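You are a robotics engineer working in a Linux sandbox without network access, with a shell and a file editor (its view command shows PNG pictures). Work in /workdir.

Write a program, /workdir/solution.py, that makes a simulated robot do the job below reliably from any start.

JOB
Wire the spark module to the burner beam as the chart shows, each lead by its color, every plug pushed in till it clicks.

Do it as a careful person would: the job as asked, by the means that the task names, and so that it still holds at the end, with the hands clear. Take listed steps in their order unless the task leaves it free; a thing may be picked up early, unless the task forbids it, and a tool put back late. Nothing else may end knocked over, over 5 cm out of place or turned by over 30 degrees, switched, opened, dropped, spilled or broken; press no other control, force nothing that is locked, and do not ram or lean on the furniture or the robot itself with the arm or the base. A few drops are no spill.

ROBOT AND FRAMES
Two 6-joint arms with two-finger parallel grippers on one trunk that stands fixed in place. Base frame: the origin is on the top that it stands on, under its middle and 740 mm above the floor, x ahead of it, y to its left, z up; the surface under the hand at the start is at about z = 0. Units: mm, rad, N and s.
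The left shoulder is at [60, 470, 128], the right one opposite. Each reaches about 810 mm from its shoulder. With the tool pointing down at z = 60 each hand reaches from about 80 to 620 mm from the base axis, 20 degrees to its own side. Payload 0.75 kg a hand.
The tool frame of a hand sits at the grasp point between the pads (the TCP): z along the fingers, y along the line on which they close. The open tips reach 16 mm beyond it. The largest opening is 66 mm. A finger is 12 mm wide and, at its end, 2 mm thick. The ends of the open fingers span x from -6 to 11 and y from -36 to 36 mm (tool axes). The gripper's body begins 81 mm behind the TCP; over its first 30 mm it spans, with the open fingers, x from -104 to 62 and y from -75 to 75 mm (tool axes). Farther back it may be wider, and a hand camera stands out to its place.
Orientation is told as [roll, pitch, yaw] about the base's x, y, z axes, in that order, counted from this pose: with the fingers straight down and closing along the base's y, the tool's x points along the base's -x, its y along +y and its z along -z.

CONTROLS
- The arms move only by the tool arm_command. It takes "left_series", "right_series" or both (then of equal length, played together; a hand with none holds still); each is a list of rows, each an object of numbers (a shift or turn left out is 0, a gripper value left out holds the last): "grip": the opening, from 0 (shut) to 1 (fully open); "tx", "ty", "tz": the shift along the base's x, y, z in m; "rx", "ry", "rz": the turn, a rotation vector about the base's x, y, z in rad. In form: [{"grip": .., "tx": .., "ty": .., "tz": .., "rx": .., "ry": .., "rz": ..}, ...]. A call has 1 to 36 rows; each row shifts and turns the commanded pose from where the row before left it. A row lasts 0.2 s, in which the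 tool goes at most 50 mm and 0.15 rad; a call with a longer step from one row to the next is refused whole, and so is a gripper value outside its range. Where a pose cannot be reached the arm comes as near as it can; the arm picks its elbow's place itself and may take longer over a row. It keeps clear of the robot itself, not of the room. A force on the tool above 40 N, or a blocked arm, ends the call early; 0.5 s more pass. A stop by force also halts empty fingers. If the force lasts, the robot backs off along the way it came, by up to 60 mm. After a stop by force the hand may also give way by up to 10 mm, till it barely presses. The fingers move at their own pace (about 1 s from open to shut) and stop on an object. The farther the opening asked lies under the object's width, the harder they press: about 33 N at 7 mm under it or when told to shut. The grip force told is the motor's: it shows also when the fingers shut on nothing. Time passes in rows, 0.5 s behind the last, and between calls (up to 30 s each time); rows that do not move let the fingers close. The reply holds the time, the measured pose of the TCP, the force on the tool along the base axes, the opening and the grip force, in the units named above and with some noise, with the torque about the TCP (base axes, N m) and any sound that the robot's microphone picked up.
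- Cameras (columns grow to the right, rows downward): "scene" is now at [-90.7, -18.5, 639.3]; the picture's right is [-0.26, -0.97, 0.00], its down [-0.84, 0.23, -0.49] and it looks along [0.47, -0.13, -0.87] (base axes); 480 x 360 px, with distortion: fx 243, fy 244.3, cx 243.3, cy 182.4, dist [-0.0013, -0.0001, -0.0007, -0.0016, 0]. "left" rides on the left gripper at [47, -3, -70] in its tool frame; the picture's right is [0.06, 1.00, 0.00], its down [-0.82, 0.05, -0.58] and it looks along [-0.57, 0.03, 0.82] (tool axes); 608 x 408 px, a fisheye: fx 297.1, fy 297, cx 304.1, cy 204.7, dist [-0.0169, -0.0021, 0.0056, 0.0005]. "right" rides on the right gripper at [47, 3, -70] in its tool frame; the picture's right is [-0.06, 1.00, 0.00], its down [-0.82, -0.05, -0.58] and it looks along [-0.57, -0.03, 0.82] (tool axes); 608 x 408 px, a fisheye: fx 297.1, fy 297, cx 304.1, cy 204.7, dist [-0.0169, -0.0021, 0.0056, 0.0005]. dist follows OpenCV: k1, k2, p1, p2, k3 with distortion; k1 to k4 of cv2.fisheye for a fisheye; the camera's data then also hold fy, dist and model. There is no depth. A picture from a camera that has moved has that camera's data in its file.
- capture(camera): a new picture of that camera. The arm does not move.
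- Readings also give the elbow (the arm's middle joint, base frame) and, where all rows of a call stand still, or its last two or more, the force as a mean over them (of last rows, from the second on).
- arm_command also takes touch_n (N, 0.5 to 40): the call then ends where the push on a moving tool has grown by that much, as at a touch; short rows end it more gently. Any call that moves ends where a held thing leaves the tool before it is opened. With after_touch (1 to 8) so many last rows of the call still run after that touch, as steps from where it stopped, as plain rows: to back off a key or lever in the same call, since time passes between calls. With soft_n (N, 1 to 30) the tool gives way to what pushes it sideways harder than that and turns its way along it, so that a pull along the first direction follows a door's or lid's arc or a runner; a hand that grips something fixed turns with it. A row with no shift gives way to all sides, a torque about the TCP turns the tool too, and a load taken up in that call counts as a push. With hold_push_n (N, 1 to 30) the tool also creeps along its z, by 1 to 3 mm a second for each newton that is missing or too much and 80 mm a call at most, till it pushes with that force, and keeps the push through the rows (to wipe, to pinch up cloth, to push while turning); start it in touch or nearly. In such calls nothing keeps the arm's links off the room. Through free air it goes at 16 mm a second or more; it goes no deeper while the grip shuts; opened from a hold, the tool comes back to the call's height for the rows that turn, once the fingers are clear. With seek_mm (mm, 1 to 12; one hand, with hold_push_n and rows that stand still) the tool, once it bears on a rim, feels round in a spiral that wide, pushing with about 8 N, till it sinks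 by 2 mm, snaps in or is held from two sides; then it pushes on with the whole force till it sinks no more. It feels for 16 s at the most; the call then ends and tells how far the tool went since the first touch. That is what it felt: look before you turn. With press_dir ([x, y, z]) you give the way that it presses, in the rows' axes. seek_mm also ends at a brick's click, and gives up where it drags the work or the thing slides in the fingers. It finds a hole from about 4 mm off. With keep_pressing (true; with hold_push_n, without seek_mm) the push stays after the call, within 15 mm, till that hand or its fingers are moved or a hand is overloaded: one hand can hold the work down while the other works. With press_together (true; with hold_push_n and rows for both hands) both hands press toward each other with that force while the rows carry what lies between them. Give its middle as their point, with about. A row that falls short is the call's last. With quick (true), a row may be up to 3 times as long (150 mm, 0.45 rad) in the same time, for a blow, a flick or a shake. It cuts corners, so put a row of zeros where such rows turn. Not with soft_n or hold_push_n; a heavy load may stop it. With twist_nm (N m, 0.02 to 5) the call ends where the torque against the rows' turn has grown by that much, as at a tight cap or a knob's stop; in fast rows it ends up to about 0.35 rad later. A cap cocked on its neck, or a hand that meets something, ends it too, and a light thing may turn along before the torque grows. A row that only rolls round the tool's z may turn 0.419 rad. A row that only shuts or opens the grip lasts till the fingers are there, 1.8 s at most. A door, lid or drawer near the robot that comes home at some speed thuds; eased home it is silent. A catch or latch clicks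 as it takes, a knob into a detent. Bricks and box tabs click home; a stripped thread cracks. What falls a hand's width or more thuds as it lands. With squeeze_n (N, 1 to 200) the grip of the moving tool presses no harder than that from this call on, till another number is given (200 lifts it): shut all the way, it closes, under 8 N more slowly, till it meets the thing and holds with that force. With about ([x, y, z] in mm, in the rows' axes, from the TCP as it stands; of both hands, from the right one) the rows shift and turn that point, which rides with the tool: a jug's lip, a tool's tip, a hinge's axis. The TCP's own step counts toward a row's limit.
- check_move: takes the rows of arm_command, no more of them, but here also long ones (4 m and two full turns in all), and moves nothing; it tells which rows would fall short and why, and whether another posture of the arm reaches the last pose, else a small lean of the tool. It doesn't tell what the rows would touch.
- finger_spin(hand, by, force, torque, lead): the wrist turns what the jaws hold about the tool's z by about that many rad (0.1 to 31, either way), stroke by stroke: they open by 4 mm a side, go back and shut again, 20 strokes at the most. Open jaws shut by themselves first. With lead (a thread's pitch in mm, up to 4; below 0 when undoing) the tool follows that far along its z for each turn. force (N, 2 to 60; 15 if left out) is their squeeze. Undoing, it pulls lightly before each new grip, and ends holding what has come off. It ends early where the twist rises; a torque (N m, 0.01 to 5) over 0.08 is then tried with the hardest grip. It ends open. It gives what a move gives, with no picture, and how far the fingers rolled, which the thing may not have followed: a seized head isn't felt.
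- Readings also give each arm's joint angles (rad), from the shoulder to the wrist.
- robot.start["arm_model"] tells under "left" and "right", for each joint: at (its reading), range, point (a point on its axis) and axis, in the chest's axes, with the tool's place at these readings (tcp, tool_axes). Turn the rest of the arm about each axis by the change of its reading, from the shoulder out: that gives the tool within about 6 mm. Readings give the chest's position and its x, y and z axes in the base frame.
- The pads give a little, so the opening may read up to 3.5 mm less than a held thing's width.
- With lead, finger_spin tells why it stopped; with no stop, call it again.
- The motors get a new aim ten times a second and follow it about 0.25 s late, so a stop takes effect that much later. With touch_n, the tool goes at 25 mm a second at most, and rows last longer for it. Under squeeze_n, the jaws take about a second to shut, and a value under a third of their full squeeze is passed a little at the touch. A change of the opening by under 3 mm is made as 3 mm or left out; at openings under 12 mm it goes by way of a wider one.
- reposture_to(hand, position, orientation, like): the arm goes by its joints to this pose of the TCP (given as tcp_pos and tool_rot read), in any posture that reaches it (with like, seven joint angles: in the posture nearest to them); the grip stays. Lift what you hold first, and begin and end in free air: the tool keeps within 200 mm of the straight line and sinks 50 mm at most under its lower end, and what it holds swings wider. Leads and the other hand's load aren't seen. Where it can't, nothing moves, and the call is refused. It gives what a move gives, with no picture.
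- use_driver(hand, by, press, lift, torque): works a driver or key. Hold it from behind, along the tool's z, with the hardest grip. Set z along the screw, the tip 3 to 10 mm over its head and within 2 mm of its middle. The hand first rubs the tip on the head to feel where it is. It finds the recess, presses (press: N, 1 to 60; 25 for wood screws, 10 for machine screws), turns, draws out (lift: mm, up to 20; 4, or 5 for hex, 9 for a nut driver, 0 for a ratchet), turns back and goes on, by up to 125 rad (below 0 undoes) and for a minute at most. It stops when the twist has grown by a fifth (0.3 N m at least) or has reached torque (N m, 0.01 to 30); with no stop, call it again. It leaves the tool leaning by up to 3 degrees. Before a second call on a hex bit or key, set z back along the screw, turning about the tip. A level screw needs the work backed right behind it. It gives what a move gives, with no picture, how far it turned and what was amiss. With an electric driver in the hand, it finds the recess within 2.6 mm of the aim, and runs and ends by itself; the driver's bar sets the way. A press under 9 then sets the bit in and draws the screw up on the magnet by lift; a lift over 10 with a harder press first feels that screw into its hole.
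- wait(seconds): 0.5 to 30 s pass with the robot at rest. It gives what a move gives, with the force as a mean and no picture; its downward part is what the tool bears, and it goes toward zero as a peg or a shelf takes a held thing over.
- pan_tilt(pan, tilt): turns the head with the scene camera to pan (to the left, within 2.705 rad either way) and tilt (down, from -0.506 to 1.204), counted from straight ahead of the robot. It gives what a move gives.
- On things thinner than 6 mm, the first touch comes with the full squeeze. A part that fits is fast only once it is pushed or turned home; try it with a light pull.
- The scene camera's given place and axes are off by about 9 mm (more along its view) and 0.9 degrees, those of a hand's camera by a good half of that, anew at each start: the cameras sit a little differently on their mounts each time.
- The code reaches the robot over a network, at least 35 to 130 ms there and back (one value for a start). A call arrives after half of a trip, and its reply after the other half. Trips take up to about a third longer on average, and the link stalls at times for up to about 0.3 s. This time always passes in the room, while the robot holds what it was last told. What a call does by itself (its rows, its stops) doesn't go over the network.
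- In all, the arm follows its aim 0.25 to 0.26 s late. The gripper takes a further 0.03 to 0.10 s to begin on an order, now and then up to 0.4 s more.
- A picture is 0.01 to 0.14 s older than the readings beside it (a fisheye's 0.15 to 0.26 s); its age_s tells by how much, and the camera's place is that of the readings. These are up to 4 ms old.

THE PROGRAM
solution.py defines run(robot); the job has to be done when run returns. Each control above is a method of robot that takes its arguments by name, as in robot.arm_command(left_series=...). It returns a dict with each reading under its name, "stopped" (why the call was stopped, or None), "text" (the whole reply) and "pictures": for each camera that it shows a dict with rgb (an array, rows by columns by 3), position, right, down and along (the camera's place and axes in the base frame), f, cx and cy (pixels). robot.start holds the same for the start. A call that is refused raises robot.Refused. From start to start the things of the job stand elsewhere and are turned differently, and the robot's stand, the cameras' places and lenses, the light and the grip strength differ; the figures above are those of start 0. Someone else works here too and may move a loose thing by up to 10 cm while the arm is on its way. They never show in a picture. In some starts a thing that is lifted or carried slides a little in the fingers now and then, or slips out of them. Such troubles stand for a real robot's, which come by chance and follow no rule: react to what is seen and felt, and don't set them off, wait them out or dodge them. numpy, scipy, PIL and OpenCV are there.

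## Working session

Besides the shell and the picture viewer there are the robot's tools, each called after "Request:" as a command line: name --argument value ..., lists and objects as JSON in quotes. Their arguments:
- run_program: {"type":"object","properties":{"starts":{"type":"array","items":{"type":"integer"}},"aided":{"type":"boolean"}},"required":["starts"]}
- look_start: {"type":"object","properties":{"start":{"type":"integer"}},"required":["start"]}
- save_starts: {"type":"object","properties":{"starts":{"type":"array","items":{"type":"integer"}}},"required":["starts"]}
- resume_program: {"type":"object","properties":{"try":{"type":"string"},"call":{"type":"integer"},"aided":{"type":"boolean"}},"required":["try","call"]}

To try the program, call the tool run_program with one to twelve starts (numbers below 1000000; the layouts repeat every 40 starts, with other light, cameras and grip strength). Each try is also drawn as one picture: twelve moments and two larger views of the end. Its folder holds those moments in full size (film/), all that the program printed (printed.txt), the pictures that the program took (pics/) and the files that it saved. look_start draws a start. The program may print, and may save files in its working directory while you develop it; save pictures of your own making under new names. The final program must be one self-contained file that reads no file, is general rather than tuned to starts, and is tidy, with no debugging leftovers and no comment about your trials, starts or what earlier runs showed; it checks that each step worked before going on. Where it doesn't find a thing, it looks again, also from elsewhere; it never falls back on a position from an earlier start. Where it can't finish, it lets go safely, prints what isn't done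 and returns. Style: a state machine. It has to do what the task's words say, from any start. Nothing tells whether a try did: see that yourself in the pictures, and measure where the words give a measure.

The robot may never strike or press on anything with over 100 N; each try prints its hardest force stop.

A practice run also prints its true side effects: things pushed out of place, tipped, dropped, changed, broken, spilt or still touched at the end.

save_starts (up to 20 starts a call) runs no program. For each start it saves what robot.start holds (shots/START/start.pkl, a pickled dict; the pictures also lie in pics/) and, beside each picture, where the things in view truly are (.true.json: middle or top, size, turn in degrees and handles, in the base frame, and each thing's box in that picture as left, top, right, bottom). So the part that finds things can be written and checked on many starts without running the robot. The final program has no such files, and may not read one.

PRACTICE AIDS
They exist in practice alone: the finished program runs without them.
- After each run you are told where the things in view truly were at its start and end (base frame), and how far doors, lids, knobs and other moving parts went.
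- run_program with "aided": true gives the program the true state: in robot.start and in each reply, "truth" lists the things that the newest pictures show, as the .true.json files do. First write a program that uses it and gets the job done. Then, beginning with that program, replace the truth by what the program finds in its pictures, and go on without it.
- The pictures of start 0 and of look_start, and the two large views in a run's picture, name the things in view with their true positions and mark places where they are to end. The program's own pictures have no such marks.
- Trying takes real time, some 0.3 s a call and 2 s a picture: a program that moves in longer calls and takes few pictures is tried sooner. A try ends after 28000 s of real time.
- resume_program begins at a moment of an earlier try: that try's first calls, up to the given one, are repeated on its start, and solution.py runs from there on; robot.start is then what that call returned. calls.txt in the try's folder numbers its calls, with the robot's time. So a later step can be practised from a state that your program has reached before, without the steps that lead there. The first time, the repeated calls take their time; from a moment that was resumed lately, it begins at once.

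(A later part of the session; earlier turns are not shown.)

View /workdir/v/a.png

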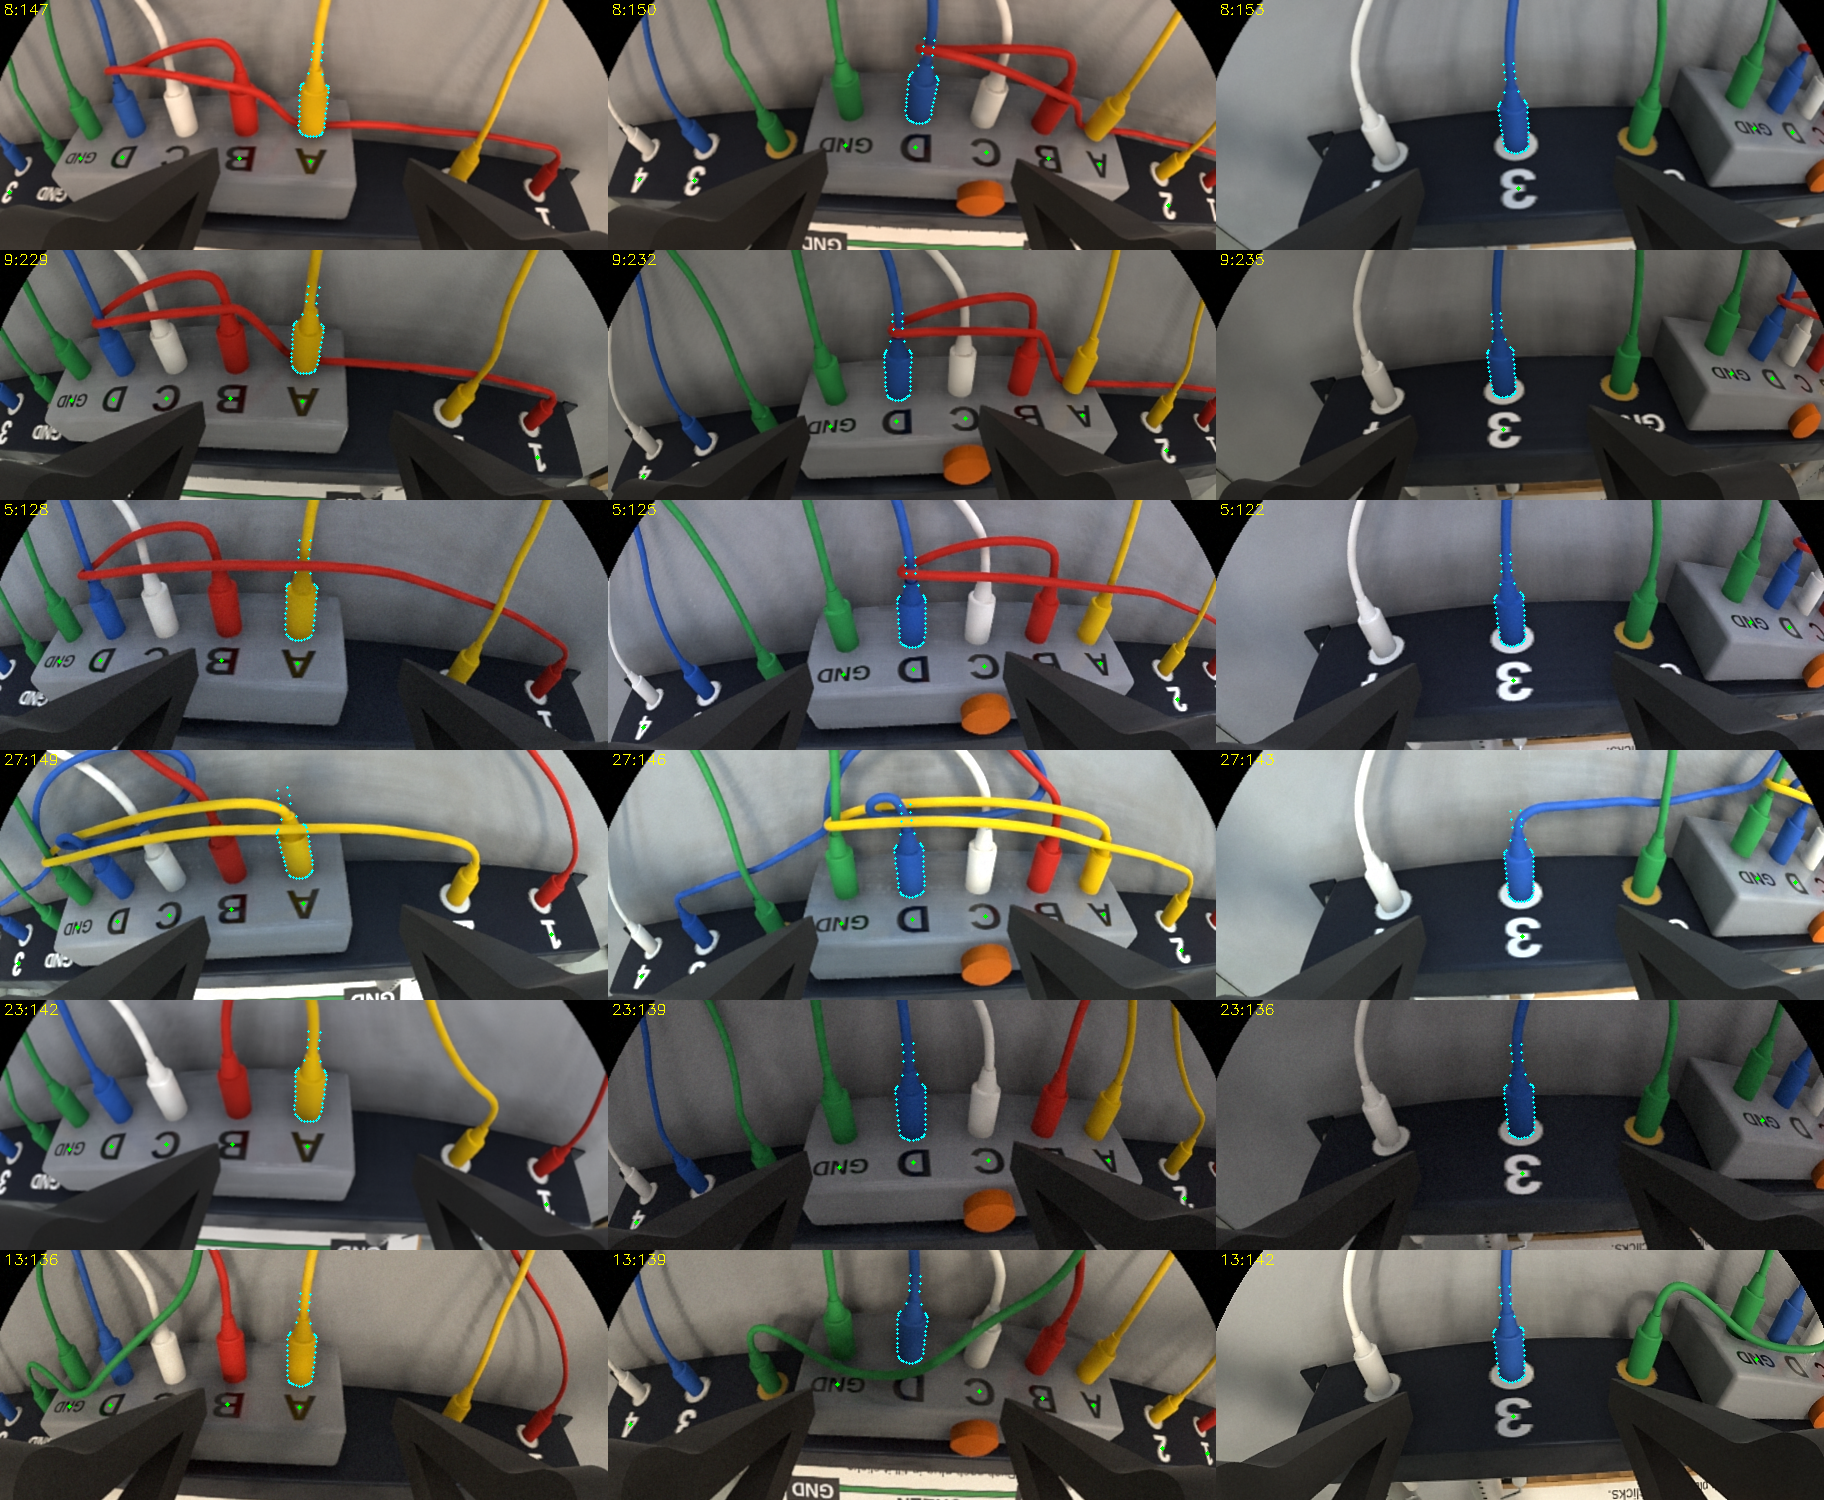

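```bash
cd /workdir; ls; ls dev src; wc -l src/*.py; cat src/p0_head.py src/p1_geometry.py
```

```text
dev
pics
runs
shots
solution.py
src
start0
v
dev:
a1.py
a2.py
a3.py
a4.py
a5.py
a6.py
arm.py
arm2.py
ba.pkl
ba.py
ba2.pkl
ba2.py
ba3.py
base.py
brief.sh
build.sh
c1.py
c2.py
c3.py
cam.py
debug.py
e1.py
e2.py
e3.py
e4.py
e5.py
e6.py
e7.py
e8.py
ed.py
ends.py
fin.py
fing.py
g1.py
glyph.py
h1.py
h2.py
ih.py
ih2.py
kin.py
lib.py
loc.pkl
m1.py
m2.py
m3.py
m4.py
m5.py
mont.py
obs.pkl
ortho.pkl
pu.py
replay.py
see.py
show.py
t1.py
t2.py
t3.py
t4.py
t5.py
t5b.py
t6.py
t7.py
t8.py
t9.py
top.py
w1.py
weak.py

src:
p0_head.py
p1_geometry.py
p2_marks.py
p3_leads.py
p4_arm.py
p5_job.py
   58 src/p0_head.py
  209 src/p1_geometry.py
  289 src/p2_marks.py
  286 src/p3_leads.py
  223 src/p4_arm.py
  604 src/p5_job.py
 1669 total
"""Wires the spark module to the burner beam as the chart shows.

The hand cameras find the sockets by their printed labels, which also tells where each hand truly is.
Each plug is picked up, lined up with its socket by sight and pushed till it clicks; a plug that the
arm on its socket's side cannot reach is first laid in the middle of the table by the other arm.
"""
from collections import Counter, namedtuple
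from enum import Enum
from functools import cached_property, lru_cache

import cv2
import numpy as np
from numpy.linalg import inv
from numpy.polynomial.polynomial import polyval
from scipy import ndimage
from scipy.linalg import block_diag
from scipy.optimize import linear_sum_assignment
from scipy.spatial.transform import Rotation

AHEAD, LEFT, UP = np.eye(3)
FINGERS_DOWN = np.diag([-1.0, 1.0, -1.0])
SIDES = {'left': 1, 'right': -1}
FULL_OPENING = 66.0

# The work frame lies on the table under socket C: x into the sockets, y to the left, z up (mm).
SOCKET_HEIGHT = 32.0
MODULE_DEPTH, MODULE_HALF_WIDTH, MODULE_HEIGHT = 32.0, 88.0, 64.0
BEAM_HALF_WIDTH, BEAM_HEIGHT = 300.0, 72.0
RING_RADIUS, HOLE_RADIUS = 11.8, 2.2
BUTTON = np.array([14.0, 0.0, 73.0])
MODULE_SOCKETS = {'A': 68.0, 'B': 34.0, 'C': 0.0, 'D': -34.0, 'GND': -68.0}
BEAM_SOCKETS = {'1': 245.0, '2': 165.0, 'GND': -120.0, '3': -185.0, '4': -255.0}

# Width and pen strokes of each printed character, for a height of 100.
GLYPHS = {
    'A': (98, '8,104 45,0 52,0 90,104|24,66 74,66'),
    'B': (89, '10,0 10,100|9,7 56,6 74,20 71,36 56,48 9,49|57,47 76,61 81,79 58,95 9,93'),
    'C': (95, '84,21 72,12 51,3 24,15 12,35 12,66 25,85 51,97 72,88 85,77'),
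    'D': (89, '10,0 10,100|10,8 42,6 67,17 79,37 78,63 67,83 42,94 10,91'),
    'G': (98, '85,21 72,11 51,3 24,15 12,35 12,66 25,85 55,96 89,80 89,56 60,56'),
    'N': (86, '9,104 9,0 14,0 72,100 77,100 77,-4'),
    '1': (68, '8,21 36,7 35,92|0,94 68,93'),
    '2': (70, '11,22 21,12 43,8 59,23 53,44 21,71 7,90 70,92'),
    '3': (72, '10,21 22,9 48,9 60,24 52,42 31,48 54,54 62,74 48,92 22,91 9,76'),
    '4': (78, '56,104 57,0 52,0 5,70 78,71'),
}

# A plug's frame lies in the middle of its barrel, x toward the pin.
BARREL_RADIUS, BARREL_HALF, BOOT_END, PIN_LENGTH = 6.5, 12.75, -24.0, 13.5
PIN_TIP = np.array([BARREL_HALF + PIN_LENGTH, 0, 0])
CABLE_RADIUS, PIN_RADIUS = 2.0, 2.0
HUES = {'red': 2, 'yellow': 44, 'green': 135, 'blue': 220}
COLOURS = (*HUES, 'white')
LEAD_REACH = 340.0

# The chart leans back behind the beam; it has a row for each lead, with a dark box at either end.
CHART_MIDDLE, CHART_LEAN = np.array([253.0, 0.0, 127.0]), 0.52
CHART_ROW_PITCH, CHART_BOX = 40.4, (33.7, 16.6)


# ---------------------------------------------------------------- geometry

def unit(v):
    return v / (np.linalg.norm(v, axis=-1, keepdims=True) + 1e-12)


def turn(vector):
    return cv2.Rodrigues(np.asarray(vector, float))[0]


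def turn_vector(matrix):
    return Rotation.from_matrix(matrix).as_rotvec()


def wrap(angle):
    return (angle + np.pi) % (2 * np.pi) - np.pi


def heading(yaw, rise=0.0):
    return np.array([np.cos(yaw) * np.cos(rise), np.sin(yaw) * np.cos(rise), np.sin(rise)])


def frame(position=(0, 0, 0), axes=np.eye(3)):
    pose = np.eye(4)
    pose[:3, :3], pose[:3, 3] = axes, position
    return pose


def carry(pose, points):
    return np.asarray(points, float) @ pose[:3, :3].T + pose[:3, 3]


def shifted(pose, shift):
    return frame(pose[:3, 3] + shift, pose[:3, :3])


def distance(one, other):
    return np.linalg.norm(one[:3, 3] - other[:3, 3])


def difference(start, end):
    """The shift and the rotation vector that lead from one pose to another."""
    return end[:3, 3] - start[:3, 3], turn_vector(end[:3, :3] @ start[:3, :3].T)


def hand_axes(yaw=0.0, pitch=0.0, roll=0.0):
    """Tool axes with the fingers leaning by pitch toward the heading yaw, rolled about that heading."""
    return turn([0, 0, yaw]) @ turn([roll, 0, 0]) @ turn([0, -pitch, 0]) @ FINGERS_DOWN


def estimate(mean, cover, residuals, guess=None, rounds=4):
    """Robust iterated Kalman update; residuals(x) gives errors in standard deviations."""
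    state = (mean if guess is None else guess).copy()
    steps = np.sqrt(np.diag(cover)) * 1e-3 + 1e-8
    information = inv(cover)
    for count in range(rounds):
        errors = residuals(state)
        slopes = np.array([(residuals(state + step) - errors) / size
                           for step, size in zip(np.diag(steps), steps)]).T
        weights = np.ones(len(errors))
        for _ in range(4 if count else 1):
            weighted = slopes.T * weights
            spread = inv(information + weighted @ slopes)
            change = spread @ (information @ (mean - state) - weighted @ errors)
            weights = 1 / (1 + ((errors + slopes @ change) / 2.5) ** 2)
        state += change
    return state, (spread + spread.T) / 2


class Chain:
    """Kinematics of one arm's six moving joints, in the base frame."""

    def __init__(self, start, side):
        model = start['arm_model'][side]
        chest = frame(start['chest position'], np.array(start['chest axes']).T)
        limits = np.array(model['range'])
        self.moving = limits[:, 1] > limits[:, 0]
        self.limits = limits[self.moving]
        self.rest = np.array(model['at'])[self.moving]
        self.points = carry(chest, model['point'])[self.moving]
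        self.axes = unit(np.array(model['axis']) @ chest[:3, :3].T)[self.moving]
        axes = Rotation.from_matrix(np.array(model['tool_axes']).T).as_matrix()
        self.tool = chest @ frame(model['tcp'], axes)

    def links(self, angles):
        poses = [np.eye(4)]
        for axis, point, angle in zip(self.axes, self.points, angles - self.rest):
            axes = turn(axis * angle)
            poses.append(poses[-1] @ frame(point - axes @ point, axes))
        return np.array(poses[1:])

    def pose(self, angles):
        return self.links(angles)[-1] @ self.tool

    def stretch(self, pose):
        """How far the wrist is from the shoulder in that pose, as a share of the arm's length."""
        shoulder, elbow, wrist = self.points[[1, 2, 4]]
        length = np.linalg.norm(elbow - shoulder) + np.linalg.norm(wrist - elbow)
        return np.linalg.norm(carry(pose @ inv(self.tool), wrist) - shoulder) / length

    def jacobian(self, angles):
        links = self.links(angles)
        pose = links[-1] @ self.tool
        axes = np.einsum('nij,nj->ni', links[:, :3, :3], self.axes)
        points = np.einsum('nij,nj->ni', links[:, :3, :3], self.points) + links[:, :3, 3]
        return pose, np.vstack([np.cross(axes, pose[:3, 3] - points).T, axes.T])

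    def solve(self, goal, angles):
        """Joint angles for a pose, found from the given ones, and the miss that remains."""
        scale = np.array([1, 1, 1, 200, 200, 200])
        for _ in range(25):
            pose, jacobian = self.jacobian(angles)
            error = np.concatenate(difference(pose, goal)) * scale
            if np.abs(error).max() < 0.005:
                break
            jacobian *= scale[:, None]
            step = np.linalg.solve(jacobian.T @ jacobian + 4 * np.eye(6), jacobian.T @ error)
            angles = np.clip(angles + step / max(1, np.abs(step).max() / 0.4), *self.limits.T)
        return angles, np.abs(error).max()


# ---------------------------------------------------------------- pictures

def sample(image, pixels):
    """Bilinear values of a one-channel image at pixel places of any shape."""
    return ndimage.map_coordinates(image, [pixels[..., 1], pixels[..., 0]], order=1, mode='nearest')


def hits(mask, pixels):
    return sample(mask.view(np.uint8), np.round(pixels)) > 0


def peak_offset(before, middle, after):
    return np.clip(0.5 * (before - after) / np.minimum(before - 2 * middle + after, -1e-9), -1, 1)


def find_edges(field, pixels, normals, reach):
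    """Where the field falls most steeply along each normal, and by how much it falls there."""
    along = np.arange(-reach - 1.5, reach + 1.51, 0.5)
    values = sample(field, pixels[:, None] + along[:, None] * normals[:, None])
    falls = values[:, :-4] - values[:, 4:]
    best = 1 + falls[:, 1:-1].argmax(1)
    rows = np.arange(len(falls))
    offset = along[best + 2] + 0.5 * peak_offset(*(falls[rows, best + k] for k in (-1, 0, 1)))
    return pixels + offset[:, None] * normals, falls[rows, best]


class View:
    """A picture, its lens, and the camera's pose in the frame that is being worked in."""

    def __init__(self, picture):
        self.rgb = np.asarray(picture['rgb'], np.float32)
        self.grey = self.rgb.mean(2)
        self.focal = np.array([picture['f'], picture.get('fy', picture['f'])])
        self.centre = np.array([picture['cx'], picture['cy']])
        self.fisheye = picture.get('model') == 'fisheye'
        self.bend = np.r_[1, picture['dist']] if self.fisheye else None
        axes = np.array([picture[name] for name in ('right', 'down', 'along')]).T
        self.pose = frame(picture['position'], Rotation.from_matrix(axes).as_matrix())
        self.open = np.ones(self.grey.shape, np.float32)
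        self.mount, self.opening, self.marks, self.seated = np.eye(4), FULL_OPENING, {}, []

    @property
    def eye(self):
        return self.pose[:3, 3]

    @cached_property
    def colours(self):
        return Colours(self)

    def project(self, points, pose=None):
        pose = self.pose if pose is None else pose
        local = (np.asarray(points, float) - pose[:3, 3]) @ pose[:3, :3]
        if not self.fisheye:
            return local[..., :2] / np.maximum(local[..., 2:], 1e-6) * self.focal + self.centre
        angle = np.arctan2(np.linalg.norm(local[..., :2], axis=-1), local[..., 2])
        radius = angle * polyval(angle ** 2, self.bend)
        return unit(local[..., :2]) * radius[..., None] * self.focal + self.centre

    def rays(self, pixels):
        flat = (np.asarray(pixels, float) - self.centre) / self.focal
        radius = np.linalg.norm(flat, axis=-1, keepdims=True)
        angle = np.arctan(radius)
        if self.fisheye:
            angle = radius
            for _ in range(4):
                angle = radius / polyval(angle ** 2, self.bend)
        return np.concatenate([unit(flat) * np.sin(angle), np.cos(angle)], -1) @ self.pose[:3, :3].T

    def on_level(self, pixels, height):
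        rays = self.rays(pixels)
        return self.eye + rays * (height - self.eye[2]) / np.minimum(rays[..., 2:], -1e-3)

    def grain(self, point):
        """The size of a pixel at that point, in mm."""
        return np.linalg.norm(point - self.eye, axis=-1) / self.focal[0]

    def sees(self, pixels):
        size = np.array(self.grey.shape[::-1])
        inside = ((pixels > 1) & (pixels < size - 2)).all(-1)
        return inside & (sample(self.open, pixels) > 0.99)

    def upright(self, middle, half_width, half_height, step, lean=0.0):
        """Pixel places of a patch that stands facing the robot, as the robot would see it."""
        across, down = (np.arange(-round(half / step), round(half / step) + 1) * step
                        for half in (half_width, half_height))
        return self.project(middle - across[None, :, None] * LEFT - down[:, None, None] * heading(0, np.pi / 2 - lean))
```

```bash
cd /workdir; cat src/p5_job.py | head -420
```

```text
# ---------------------------------------------------------------- the job

State = Enum('State', 'FIND_BEAM CALIBRATE READ_CHART CHOOSE LOCATE PLAN UNCOVER REACH GRASP LAY_DOWN '
                      'ALIGN PUSH RELEASE CHECK RESEAT INSPECT RECOVER FINISH')
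Grip = namedtuple('Grip', 'arm pitch flipped')
End = namedtuple('End', 'plug socket other side')
Errand = namedtuple('Errand', 'grip plug target socket')

GRIP_ALONG, GRIP_DEPTH = 2.5, BARREL_RADIUS - 0.7
HELD_WIDTHS = (9.0, 14.0)
STANCES = [(pitch, False) for pitch in (0, 0.3, 0.4, 0.5, 0.6, 0.7)] + [(0, True), (0.3, True)]
SEARCH_SPOTS = [np.array([x, y, 0.0]) for x in (-70, -200, -320) for y in (-440, -220, 0, 220, 440)]
LYING_DOUBT = (4, 4, 2.5, 0.15, 0.08)
HELD_DOUBT = (1.5, 0.5, 0.4, 0.01, 0.018)
TILTED_DOUBT = (1.5, 0.5, 0.4, 0.02, 0.06)
SEATED_DOUBT = (6, 0.6, 0.4, 0.02, 0.02)
PROBES = np.array([[0, 0, 0], [0, 0, 0], [0, 0, 1.3], [0, 0, -1.3], [0, 1.3, 0], [0, -1.3, 0], [0, 0, 2.5], [0, 0, -2.5]])
PUSH_FORCES, HOMING_FORCE = (11.0, 17.0, 23.0), 10.0
ERRANDS_PER_LEAD = 24
CABLE_GRASPS = [grasp_pose(0.2, 0, CABLE_RADIUS + 0.5, flipped) for flipped in (False, True)]
CATCH_GAP, HOME_GAP = 4.5, 1.4


def grip_pose(grip, along=GRIP_ALONG):
    return grasp_pose(grip.pitch, along, GRIP_DEPTH, grip.flipped)


def cheapest(options, what):
    """The choice out of (cost, choice) pairs that costs least."""
    cost, choice = min(options, key=lambda option: option[0], default=(np.inf, None))
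    if cost == np.inf:
        raise Trouble(f'there is no {what}')
    return choice


def raised(pose, height):
    return shifted(pose, height * UP)


def levelled(pose, most=0.0):
    """The pose with its rise held to the most that is given."""
    rise = np.arcsin(pose[2, 0])
    return pose @ frame(axes=turn(LEFT * (rise - np.clip(rise, -most, most))))


class Job:
    """The state machine: each state is a method that does its step, checks it and names the next state."""

    def __init__(self, robot):
        self.robot = robot
        self.arms = [Arm(robot, side) for side in SIDES]
        self.grips = [Grip(arm, pitch, flipped) for arm in self.arms for pitch, flipped in STANCES]
        self.arm = None
        self.chart = {}
        self.seated, self.clicked, self.unchecked, self.inspected = set(), set(), [], False
        self.sightings = {colour: [] for colour in COLOURS}
        self.attempts = Counter()
        self.colour = self.errand = self.plug = None
        self.held = self.first_hold = self.reference = None
        self.probe = self.tries = 0

    def run(self):
        state = State.FIND_BEAM
        while state:
            self.attempts[state] += 1
            try:
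                state = getattr(self, state.name.lower())()
            except (Trouble, self.robot.Refused) as trouble:
                print(f'{state.name}: {trouble}')
                state = State.RECOVER

    # ------------------------------------------------------------ shared steps

    def park(self, arm):
        arm.fly(arm.station(310, 390, 230))

    def use(self, arm):
        """Make this the working arm; the other one gets out of its way."""
        if self.arm not in (None, arm):
            self.park(self.arm)
        self.arm = arm

    def look_from(self, poses):
        """A view from the easiest of the hand poses, the earlier ones and the working arm preferred."""
        options = [(arm.effort([pose]) + 0.15 * rank + 0.35 * (arm is not self.arm), arm, pose)
                   for rank, pose in enumerate(poses) for arm in self.arms]
        cost, arm, pose = min(options, key=lambda option: option[0])
        if cost == np.inf:
            return None
        self.use(arm)
        arm.fly(pose, opening=FULL_OPENING)
        return arm.look(self.seated)

    def overlook(self, spot, height=180.0):
        """A view from above that shows the table round the spot."""
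        def pose(pitch, aside):
            back = (height + 70) * np.tan(pitch + 0.3) - 47 * np.cos(pitch) - 70 * np.sin(pitch)
            return frame([min(spot[0] - back, -65), spot[1] + aside, height], hand_axes(pitch=pitch))

        return self.look_from([pose(pitch, aside) for pitch in (0, -0.3) for aside in (0, 70, -70)])

    def open_sockets(self, colour):
        return [socket for socket in self.chart[colour] if socket not in self.seated]

    def holding(self):
        return self.held is not None and HELD_WIDTHS[0] < self.arm.opening < HELD_WIDTHS[1]

    def efforts(self, plug, grips):
        """For each grip that can hold a plug in this pose, how awkward that is."""
        costs = {}
        for grip in grips:
            pose = plug @ grip_pose(grip)
            cost = grip.arm.effort([pose, shifted(pose, [-25, 0, 50])], self.seated)
            if cost < np.inf:
                costs[grip] = cost ** 2 + abs(grip.pitch - 0.5) + 0.5 * grip.flipped
        return costs

    # ------------------------------------------------------------ getting to know the place

    def find_beam(self):
        place = None if self.attempts[State.RECOVER] else find_button(View(self.robot.start['pictures']['scene']))
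        for pan, tilt in ((0.0, 1.0), (0.4, 0.9), (-0.4, 0.9), (0.0, 0.6)):
            if place is None:
                for arm in self.arms:
                    self.park(arm)
                self.robot.pan_tilt(pan=pan, tilt=tilt)
                place = find_button(View(self.robot.capture(camera='scene')['pictures']['scene']))
        if place is None:
            print('The spark module is nowhere to be seen.')
            return State.FINISH
        for arm in self.arms:
            arm.locator = Locator(arm.chain, place - BUTTON)
            self.park(arm)
        return State.CALIBRATE

    def calibrate(self):
        """Each hand learns how its camera sits and where the sockets are, and takes note of the plugs."""
        seen = {colour: [] for colour in COLOURS}
        for arm in self.arms:
            self.use(arm)
            self.find_mount(arm)
            good = 0
            for x, y, z, pitch in ((-170, 130, 190, 0.3), (-120, 200, 115, 0.45), (-130, 110, 115, 0.2),
                                   (-260, 130, 180, 0.0), (-220, 300, 180, 0.0), (-130, 300, 180, 0.0)):
                pose = frame([x, y * arm.sign, z], hand_axes(pitch=pitch))
                if arm.effort([pose]) < np.inf:
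                    arm.fly(pose, opening=FULL_OPENING)
                    view = arm.look()
                    good += len(view.marks) >= 5
                    for colour in COLOURS if good and z > 150 else ():
                        seen[colour] = pooled(seen[colour], find_plugs(view, colour))
            if not good:
                raise Trouble(f'the {arm.side} camera does not make out the sockets')
        self.sightings = {colour: [pose for quality, pose in seen[colour][:2] if quality > 0.65] for colour in COLOURS}
        return State.READ_CHART

    def find_mount(self, arm):
        fits = []
        for x, out in ((230, 250), (230, 150), (280, 450)):
            arm.fly(arm.station(x, out, 120, -0.1), opening=FULL_OPENING)
            views, widths = [], []
            for opening in (FULL_OPENING, 28.0):
                arm.grip(opening)
                views.append(arm.picture())
                widths.append(arm.opening)
            fits.append(fit_mount(arm.side, views, widths))
            if fits[-1][1] > 0.75:
                break
        arm.locator.mount = max(fits, key=lambda fit: fit[1])[0]

    def read_chart(self):
        for x, z, pitch in ((-210, 165, 0.5), (-240, 185, 0.5), (-190, 210, 0.55), (-270, 160, 0.6), (-230, 230, 0.4)):
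            view = self.look_from([frame([x, y, z], hand_axes(np.arctan2(-y, CHART_MIDDLE[0] - x), pitch))
                                   for y in (0, 50, -50)])
            self.chart = view and read_chart(view) or {}
            if self.chart:
                return State.CHOOSE
        raise Trouble('the chart cannot be read')

    # ------------------------------------------------------------ choosing what to move

    def choose(self):
        """Leads that lie in the middle and span far come first, so that few cables cover loose plugs."""
        def rank(colour):
            span = abs(self.chart[colour][0].place[1] - self.chart[colour][1].place[1])
            aside = abs(np.mean([plug[1, 3] for plug in self.sightings[colour]] or [500]))
            return self.attempts[colour] // 8, colour != self.colour, aside - span

        if self.unchecked:
            return State.CHECK
        waiting = [colour for colour in self.chart
                   if self.open_sockets(colour) and self.attempts[colour] < ERRANDS_PER_LEAD]
        if not waiting:
            return State.INSPECT
        colour = min(waiting, key=rank)
        if colour != self.colour:
            self.colour, self.tries = colour, 0
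        self.attempts[self.colour] += 1
        return State.LOCATE

    def locate(self):
        wanted = len(self.open_sockets(self.colour))
        hints = self.sightings[self.colour]
        places = [plug[:3, 3] for plug in hints]
        middle = np.mean(places or [socket.place for socket in self.chart[self.colour]], 0)
        spots = [middle] + places * (len(places) > 1) + sorted(SEARCH_SPOTS, key=lambda spot: np.linalg.norm(spot - middle))
        found = []
        for count, view in enumerate(filter(None, map(self.overlook, spots))):
            found = pooled(found, [(quality + 0.2 * any(distance(pose, hint) < 8 for hint in hints), pose)
                                   for quality, pose in find_plugs(view, self.colour)])
            if sum(quality > 0.75 for quality, _ in found) >= (wanted if count < 4 else 1):
                break
        self.sightings[self.colour] = [pose for _, pose in found[:wanted]]
        if not found:
            self.attempts[self.colour] += 5
            raise Trouble(f'no loose {self.colour} plug is to be seen')
        return State.PLAN

    def ends(self):
        """The lead's loose ends with their sockets, so paired and ordered that its cable does not cross itself."""
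        plugs = [levelled(plug) for plug in self.sightings[self.colour]]
        sockets = sorted(self.chart[self.colour], key=lambda socket: -socket.place[1])
        if len(plugs) == 1:
            socket = min(self.open_sockets(self.colour), key=lambda socket: distance(plugs[0], home(socket)))
            other = sockets[socket == sockets[0]]
            return [End(plugs[0], socket, home(other), np.sign(socket.place[1] - other.place[1]))]
        forward = plugs[0][:3, 0] + plugs[1][:3, 0] + 0.5 * AHEAD
        left, right = sorted(plugs, key=lambda plug: -np.cross(forward, plug[:3, 3])[2])
        ends = [End(left, sockets[0], right, 1), End(right, sockets[1], left, -1)]
        return sorted(ends, key=lambda end: end.side * (end.other[1, 3] - end.socket.place[1]))

    def plan(self):
        """Plug the next end in if one arm can take it there; otherwise lay it where the other arm can."""
        ends = self.ends()
        end = ends[self.tries // 4 % len(ends)]
        self.tries += 1
        taking, putting = self.efforts(end.plug, self.grips), self.ways_in(end.socket)
        self.plug = end.plug
        if not taking:
            return State.UNCOVER
        direct = [(taking[grip] + cost, Errand(grip, end.plug, target, end.socket))
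                  for grip, (cost, target) in putting.items() if grip in taking]
        self.errand = cheapest(direct or self.relays(end, taking, putting), 'spot to hand the plug over')
        return State.REACH

    def ways_in(self, socket):
        """For each grip that can push a plug into the socket, the effort and the plug's pose, rolled to suit."""
        ways, grips = {}, [grip for grip in self.grips if grip.pitch and not grip.flipped]
        for roll in (0, 0.25, -0.25):
            target = home(socket) @ frame(axes=turn(AHEAD * roll))
            for grip, cost in self.efforts(target, grips).items():
                if cost + abs(roll) < ways.get(grip, (np.inf,))[0]:
                    ways[grip] = (cost + abs(roll), target)
        return ways

    def relays(self, end, taking, putting):
        """Errands that lay the plug on a free spot from where it can be plugged in, however its cable turns it."""
        middle = self.arm.station(0, 0, 0)[1, 3]
        view = self.overlook(np.array([-200, middle + np.clip(end.plug[1, 3] - middle, -60, 60), 0]))
        if view is None:
            return []
        taken = view.colours.foreign(self.colour) | ~view.colours.table | (view.open == 0)
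        bulk = carry(end.other, -150 * AHEAD)

        def awkwardness(spot):
            away = spot[:3, 3] - bulk
            return (8 * share_of(view, taken, spot, (-30, 25), (-20, 20), [2])
                    + 4 * share_of(view, taken, spot, (-60, 45), (-45, 45), [2])
                    + distance(spot, end.plug) / 300 + 0.3 * abs(yaw_of(spot))
                    + 0.4 * abs(wrap(yaw_of(spot) - np.arctan2(away[1], away[0])))
                    + max(70 - end.side * (spot[1, 3] - end.other[1, 3]), 0) / 70)

        spots = [lying((x, middle + y), yaw) for x in range(-290, -60, 20) for y in range(-200, 201, 20)
                 for yaw in (0, 0.6, -0.6, 1.3, -1.3)]
        putters = sorted(putting, key=lambda grip: putting[grip][0])[:3]
        takers = sorted(taking, key=taking.get)[:3]
        options = []
        for cost, spot in sorted(((awkwardness(spot), spot) for spot in spots), key=lambda option: option[0]):
            if distance(spot, end.plug) > 40 and distance(spot, end.other) < LEAD_REACH and len(options) < 60:
                onward = [self.efforts(spot @ frame(axes=turn(UP * swing)), putters) for swing in (-0.45, 0.45)]
                if all(onward):
                    cost += max(min(efforts.values()) for efforts in onward)
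                    options += [(cost + taking[grip] + effort, Errand(grip, end.plug, spot, None))
                                for grip, effort in self.efforts(spot, takers).items()]
        return options

    # ------------------------------------------------------------ picking up and laying down

    def uncover(self):
        """Draw a plug out by its own cable from under or beside whatever keeps the fingers off it."""
        self.let_go()
        view = self.overlook(carry(self.plug, -40 * AHEAD), 130.0)
        plug = view and self.spot_plug(view, self.plug)
        if plug is None:
            raise Trouble(f'the {self.colour} plug is not to be made out')
        foreign = view.colours.foreign(self.colour)
        taken = foreign | ~view.colours.table | (view.open == 0)
        liked = (2, 2, 8, 14)[self.tries % 4]
        holds = [(arm.effort([spot @ grasp], self.seated) + abs(step - liked) / 15 + 0.2 * (arm is not self.arm)
                  + 20 * share_of(view, foreign, spot, (-14, 14), (-17, 17), [0]), (arm, spot @ grasp))
                 for step, spot in enumerate(trace_cable(view, self.colour, plug)) if spot is not None and step
                 for arm in self.arms for grasp in CABLE_GRASPS]
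        arm, pose = cheapest(holds, f'hold on the {self.colour} cable')
        shifts = [-length * heading(yaw_of(plug) + aside) for length in (50, 75, 100) for aside in np.linspace(-1.2, 1.2, 7)]
        shift = cheapest([(arm.effort([shifted(pose, shift)], self.seated) + np.linalg.norm(shift) / 300
                           + 10 * share_of(view, taken, shifted(plug, shift), (-25, 25), (-22, 22), [-4])
                           + self.tautness(shifted(plug, shift)), shift)
                          for shift in shifts], f'room for the {self.colour} plug')
        self.use(arm)
        arm.fly(raised(pose, 40), opening=24.0)
        arm.move(pose, pace=12)
        arm.grip(0)
        if not 0.8 < arm.opening < 6:
            raise Trouble(f'the fingers have missed the {self.colour} cable')
        drawn = shifted(pose, 6 * UP - 35 * plug[:3, 0])
        arm.move(drawn, raised(shifted(pose, 0.8 * shift), 25), raised(shifted(pose, shift), 4), pace=12)
        arm.grip(24.0)
        arm.move(raised(arm.pose, 60))
        self.forget(plug)
        self.sightings[self.colour].append(shifted(plug, shift))
        return State.CHOOSE

    def tautness(self, plug):
        """A cost for laying a plug farther from its lead's other, seated end than the cable easily spans."""
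        return sum(max(distance(plug, home(socket)) - LEAD_REACH, 0) / 10
                   for socket in self.chart[self.colour] if socket in self.seated)

    def spot_plug(self, view, expected):
        """The plug that this view shows at or near the expected pose, or None."""
        near = [(distance(pose, expected) - 15 * quality, pose) for quality, pose in find_plugs(view, self.colour)
                if distance(pose, expected) < 25 and abs(wrap(yaw_of(pose) - yaw_of(expected))) < 0.5]
        return cheapest(near, 'plug') if near else refit_plug(view, self.colour, expected, LYING_DOUBT, (9, 9))

    def forget(self, plug):
        """Drop the sighting of a plug that is being taken from its place."""
        sightings = sorted(self.sightings[self.colour], key=lambda other: distance(other, plug))
        self.sightings[self.colour] = sightings[1:]

    def reach(self):
        """Look at the plug from close above and bring the open fingers down round it."""
        grip = self.errand.grip
        self.use(grip.arm)
        self.arm.fly(raised(self.errand.plug @ grip_pose(grip), 55), opening=44.0)
        view = self.arm.look(self.seated)
        self.plug = self.spot_plug(view, self.errand.plug)
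        if self.plug is None:
            raise Trouble(f'the {self.colour} plug is no longer where it was')
        places = self.finger_places(view)
        if places and self.descend(*places[(self.tries - 1) // 2 % len(places)], LYING_DOUBT):
            return State.GRASP
        return State.UNCOVER

    def finger_places(self, view):
        """Where along the barrel nothing lies over or beside it, the freest first, each with an opening."""
        plug = levelled(self.plug, 0.25)
        clutter = view.colours.any & ~plug_patch(view, self.plug, 1.5)
        places = []
        for along in (GRIP_ALONG, -1.5, -5.5):
            pads = along - 6, along + 8
            over = share_of(view, view.colours.foreign(self.colour), plug, pads, (-4, 4), [5])
            for opening in (27.0, 21.0):
                beside = max(share_of(view, clutter, plug, pads, (7 * side, (opening / 2 + 4) * side), [-4, 2])
                             for side in (1, -1))
                if over < 0.15 and beside < 0.04 + 0.06 * self.tries:
                    places.append((2 * beside + (27 - opening) / 150 + (GRIP_ALONG - along) / 80, along, opening))
        return [place[1:] for place in sorted(places)]

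    def descend(self, along, opening, doubt):
        """Lower the fingers round the plug, looking again at each step; tells whether they have got there."""
        arm, grasp = self.arm, grip_pose(self.errand.grip, along)
        if arm.collides(levelled(self.plug, 0.25) @ grasp, self.seated - {self.errand.socket}):
            return False
        for height, blocked in ((17, 9), (0, 8), (6, 8), (0, 4.5), (6, 8), (0, 0)):
            arm.move(raised(levelled(self.plug, 0.25) @ grasp, height), pace=12, opening=opening)
            plug = refit_plug(arm.look(self.seated), self.colour, self.plug, doubt, (6, 6))
            self.plug = self.plug if plug is None else plug
            miss = difference(grasp, inv(levelled(self.plug, 0.25)) @ arm.pose)[0]
            if not height and -4 < miss[0] < 2 and abs(miss[1]) < opening / 2 - 7.5 and miss[2] < 2.5:
                return True
            if miss[2] - height > blocked:
                break
        return False

    def grasp(self):
        arm, reseating = self.arm, self.errand.socket in self.seated
        between = inv(arm.pose) @ self.plug
        forward = unit(between[:3, 0] * [1, 0, 1])
        across = LEFT * np.sign(between[1, 1])
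        self.held = frame(between[:3, 3] * [1, 0, 1], np.c_[forward, across, np.cross(forward, across)])
        self.first_hold = self.reference = self.held
        self.probe, self.inspected = 0, False
        if arm.force[2] > 13:
            arm.move(raised(arm.pose, 0.3))
        arm.grip(0)
        if not self.holding():
            self.held = None
            if reseating or self.tries % 2:
                raise Trouble(f'the fingers have not closed on the {self.colour} plug alone')
            return State.UNCOVER
        self.tries = 0
        if reseating:
            self.seated.remove(self.errand.socket)
            return State.PUSH
        self.forget(self.plug)
        return State.ALIGN if self.errand.socket else State.LAY_DOWN

    def check_hold(self):
        """Look where the plug sits in the fingers by now."""
        arm = self.arm
        if not self.holding():
            raise Trouble(f'the {self.colour} plug has slipped out of the fingers')
        view = arm.look(self.seated, self.held)
        expected = arm.pose @ self.reference
        plug = refit_plug(view, self.colour, expected, TILTED_DOUBT, (9, 0), (0, -0.2, 0.2))
        if plug is not None:
            if abs(plug[:3, 0] @ expected[:3, 2]) < 0.11:
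                plug = fit_plug(view, self.colour, expected, plug, HELD_DOUBT)[0]
            self.held = inv(arm.pose) @ plug
```

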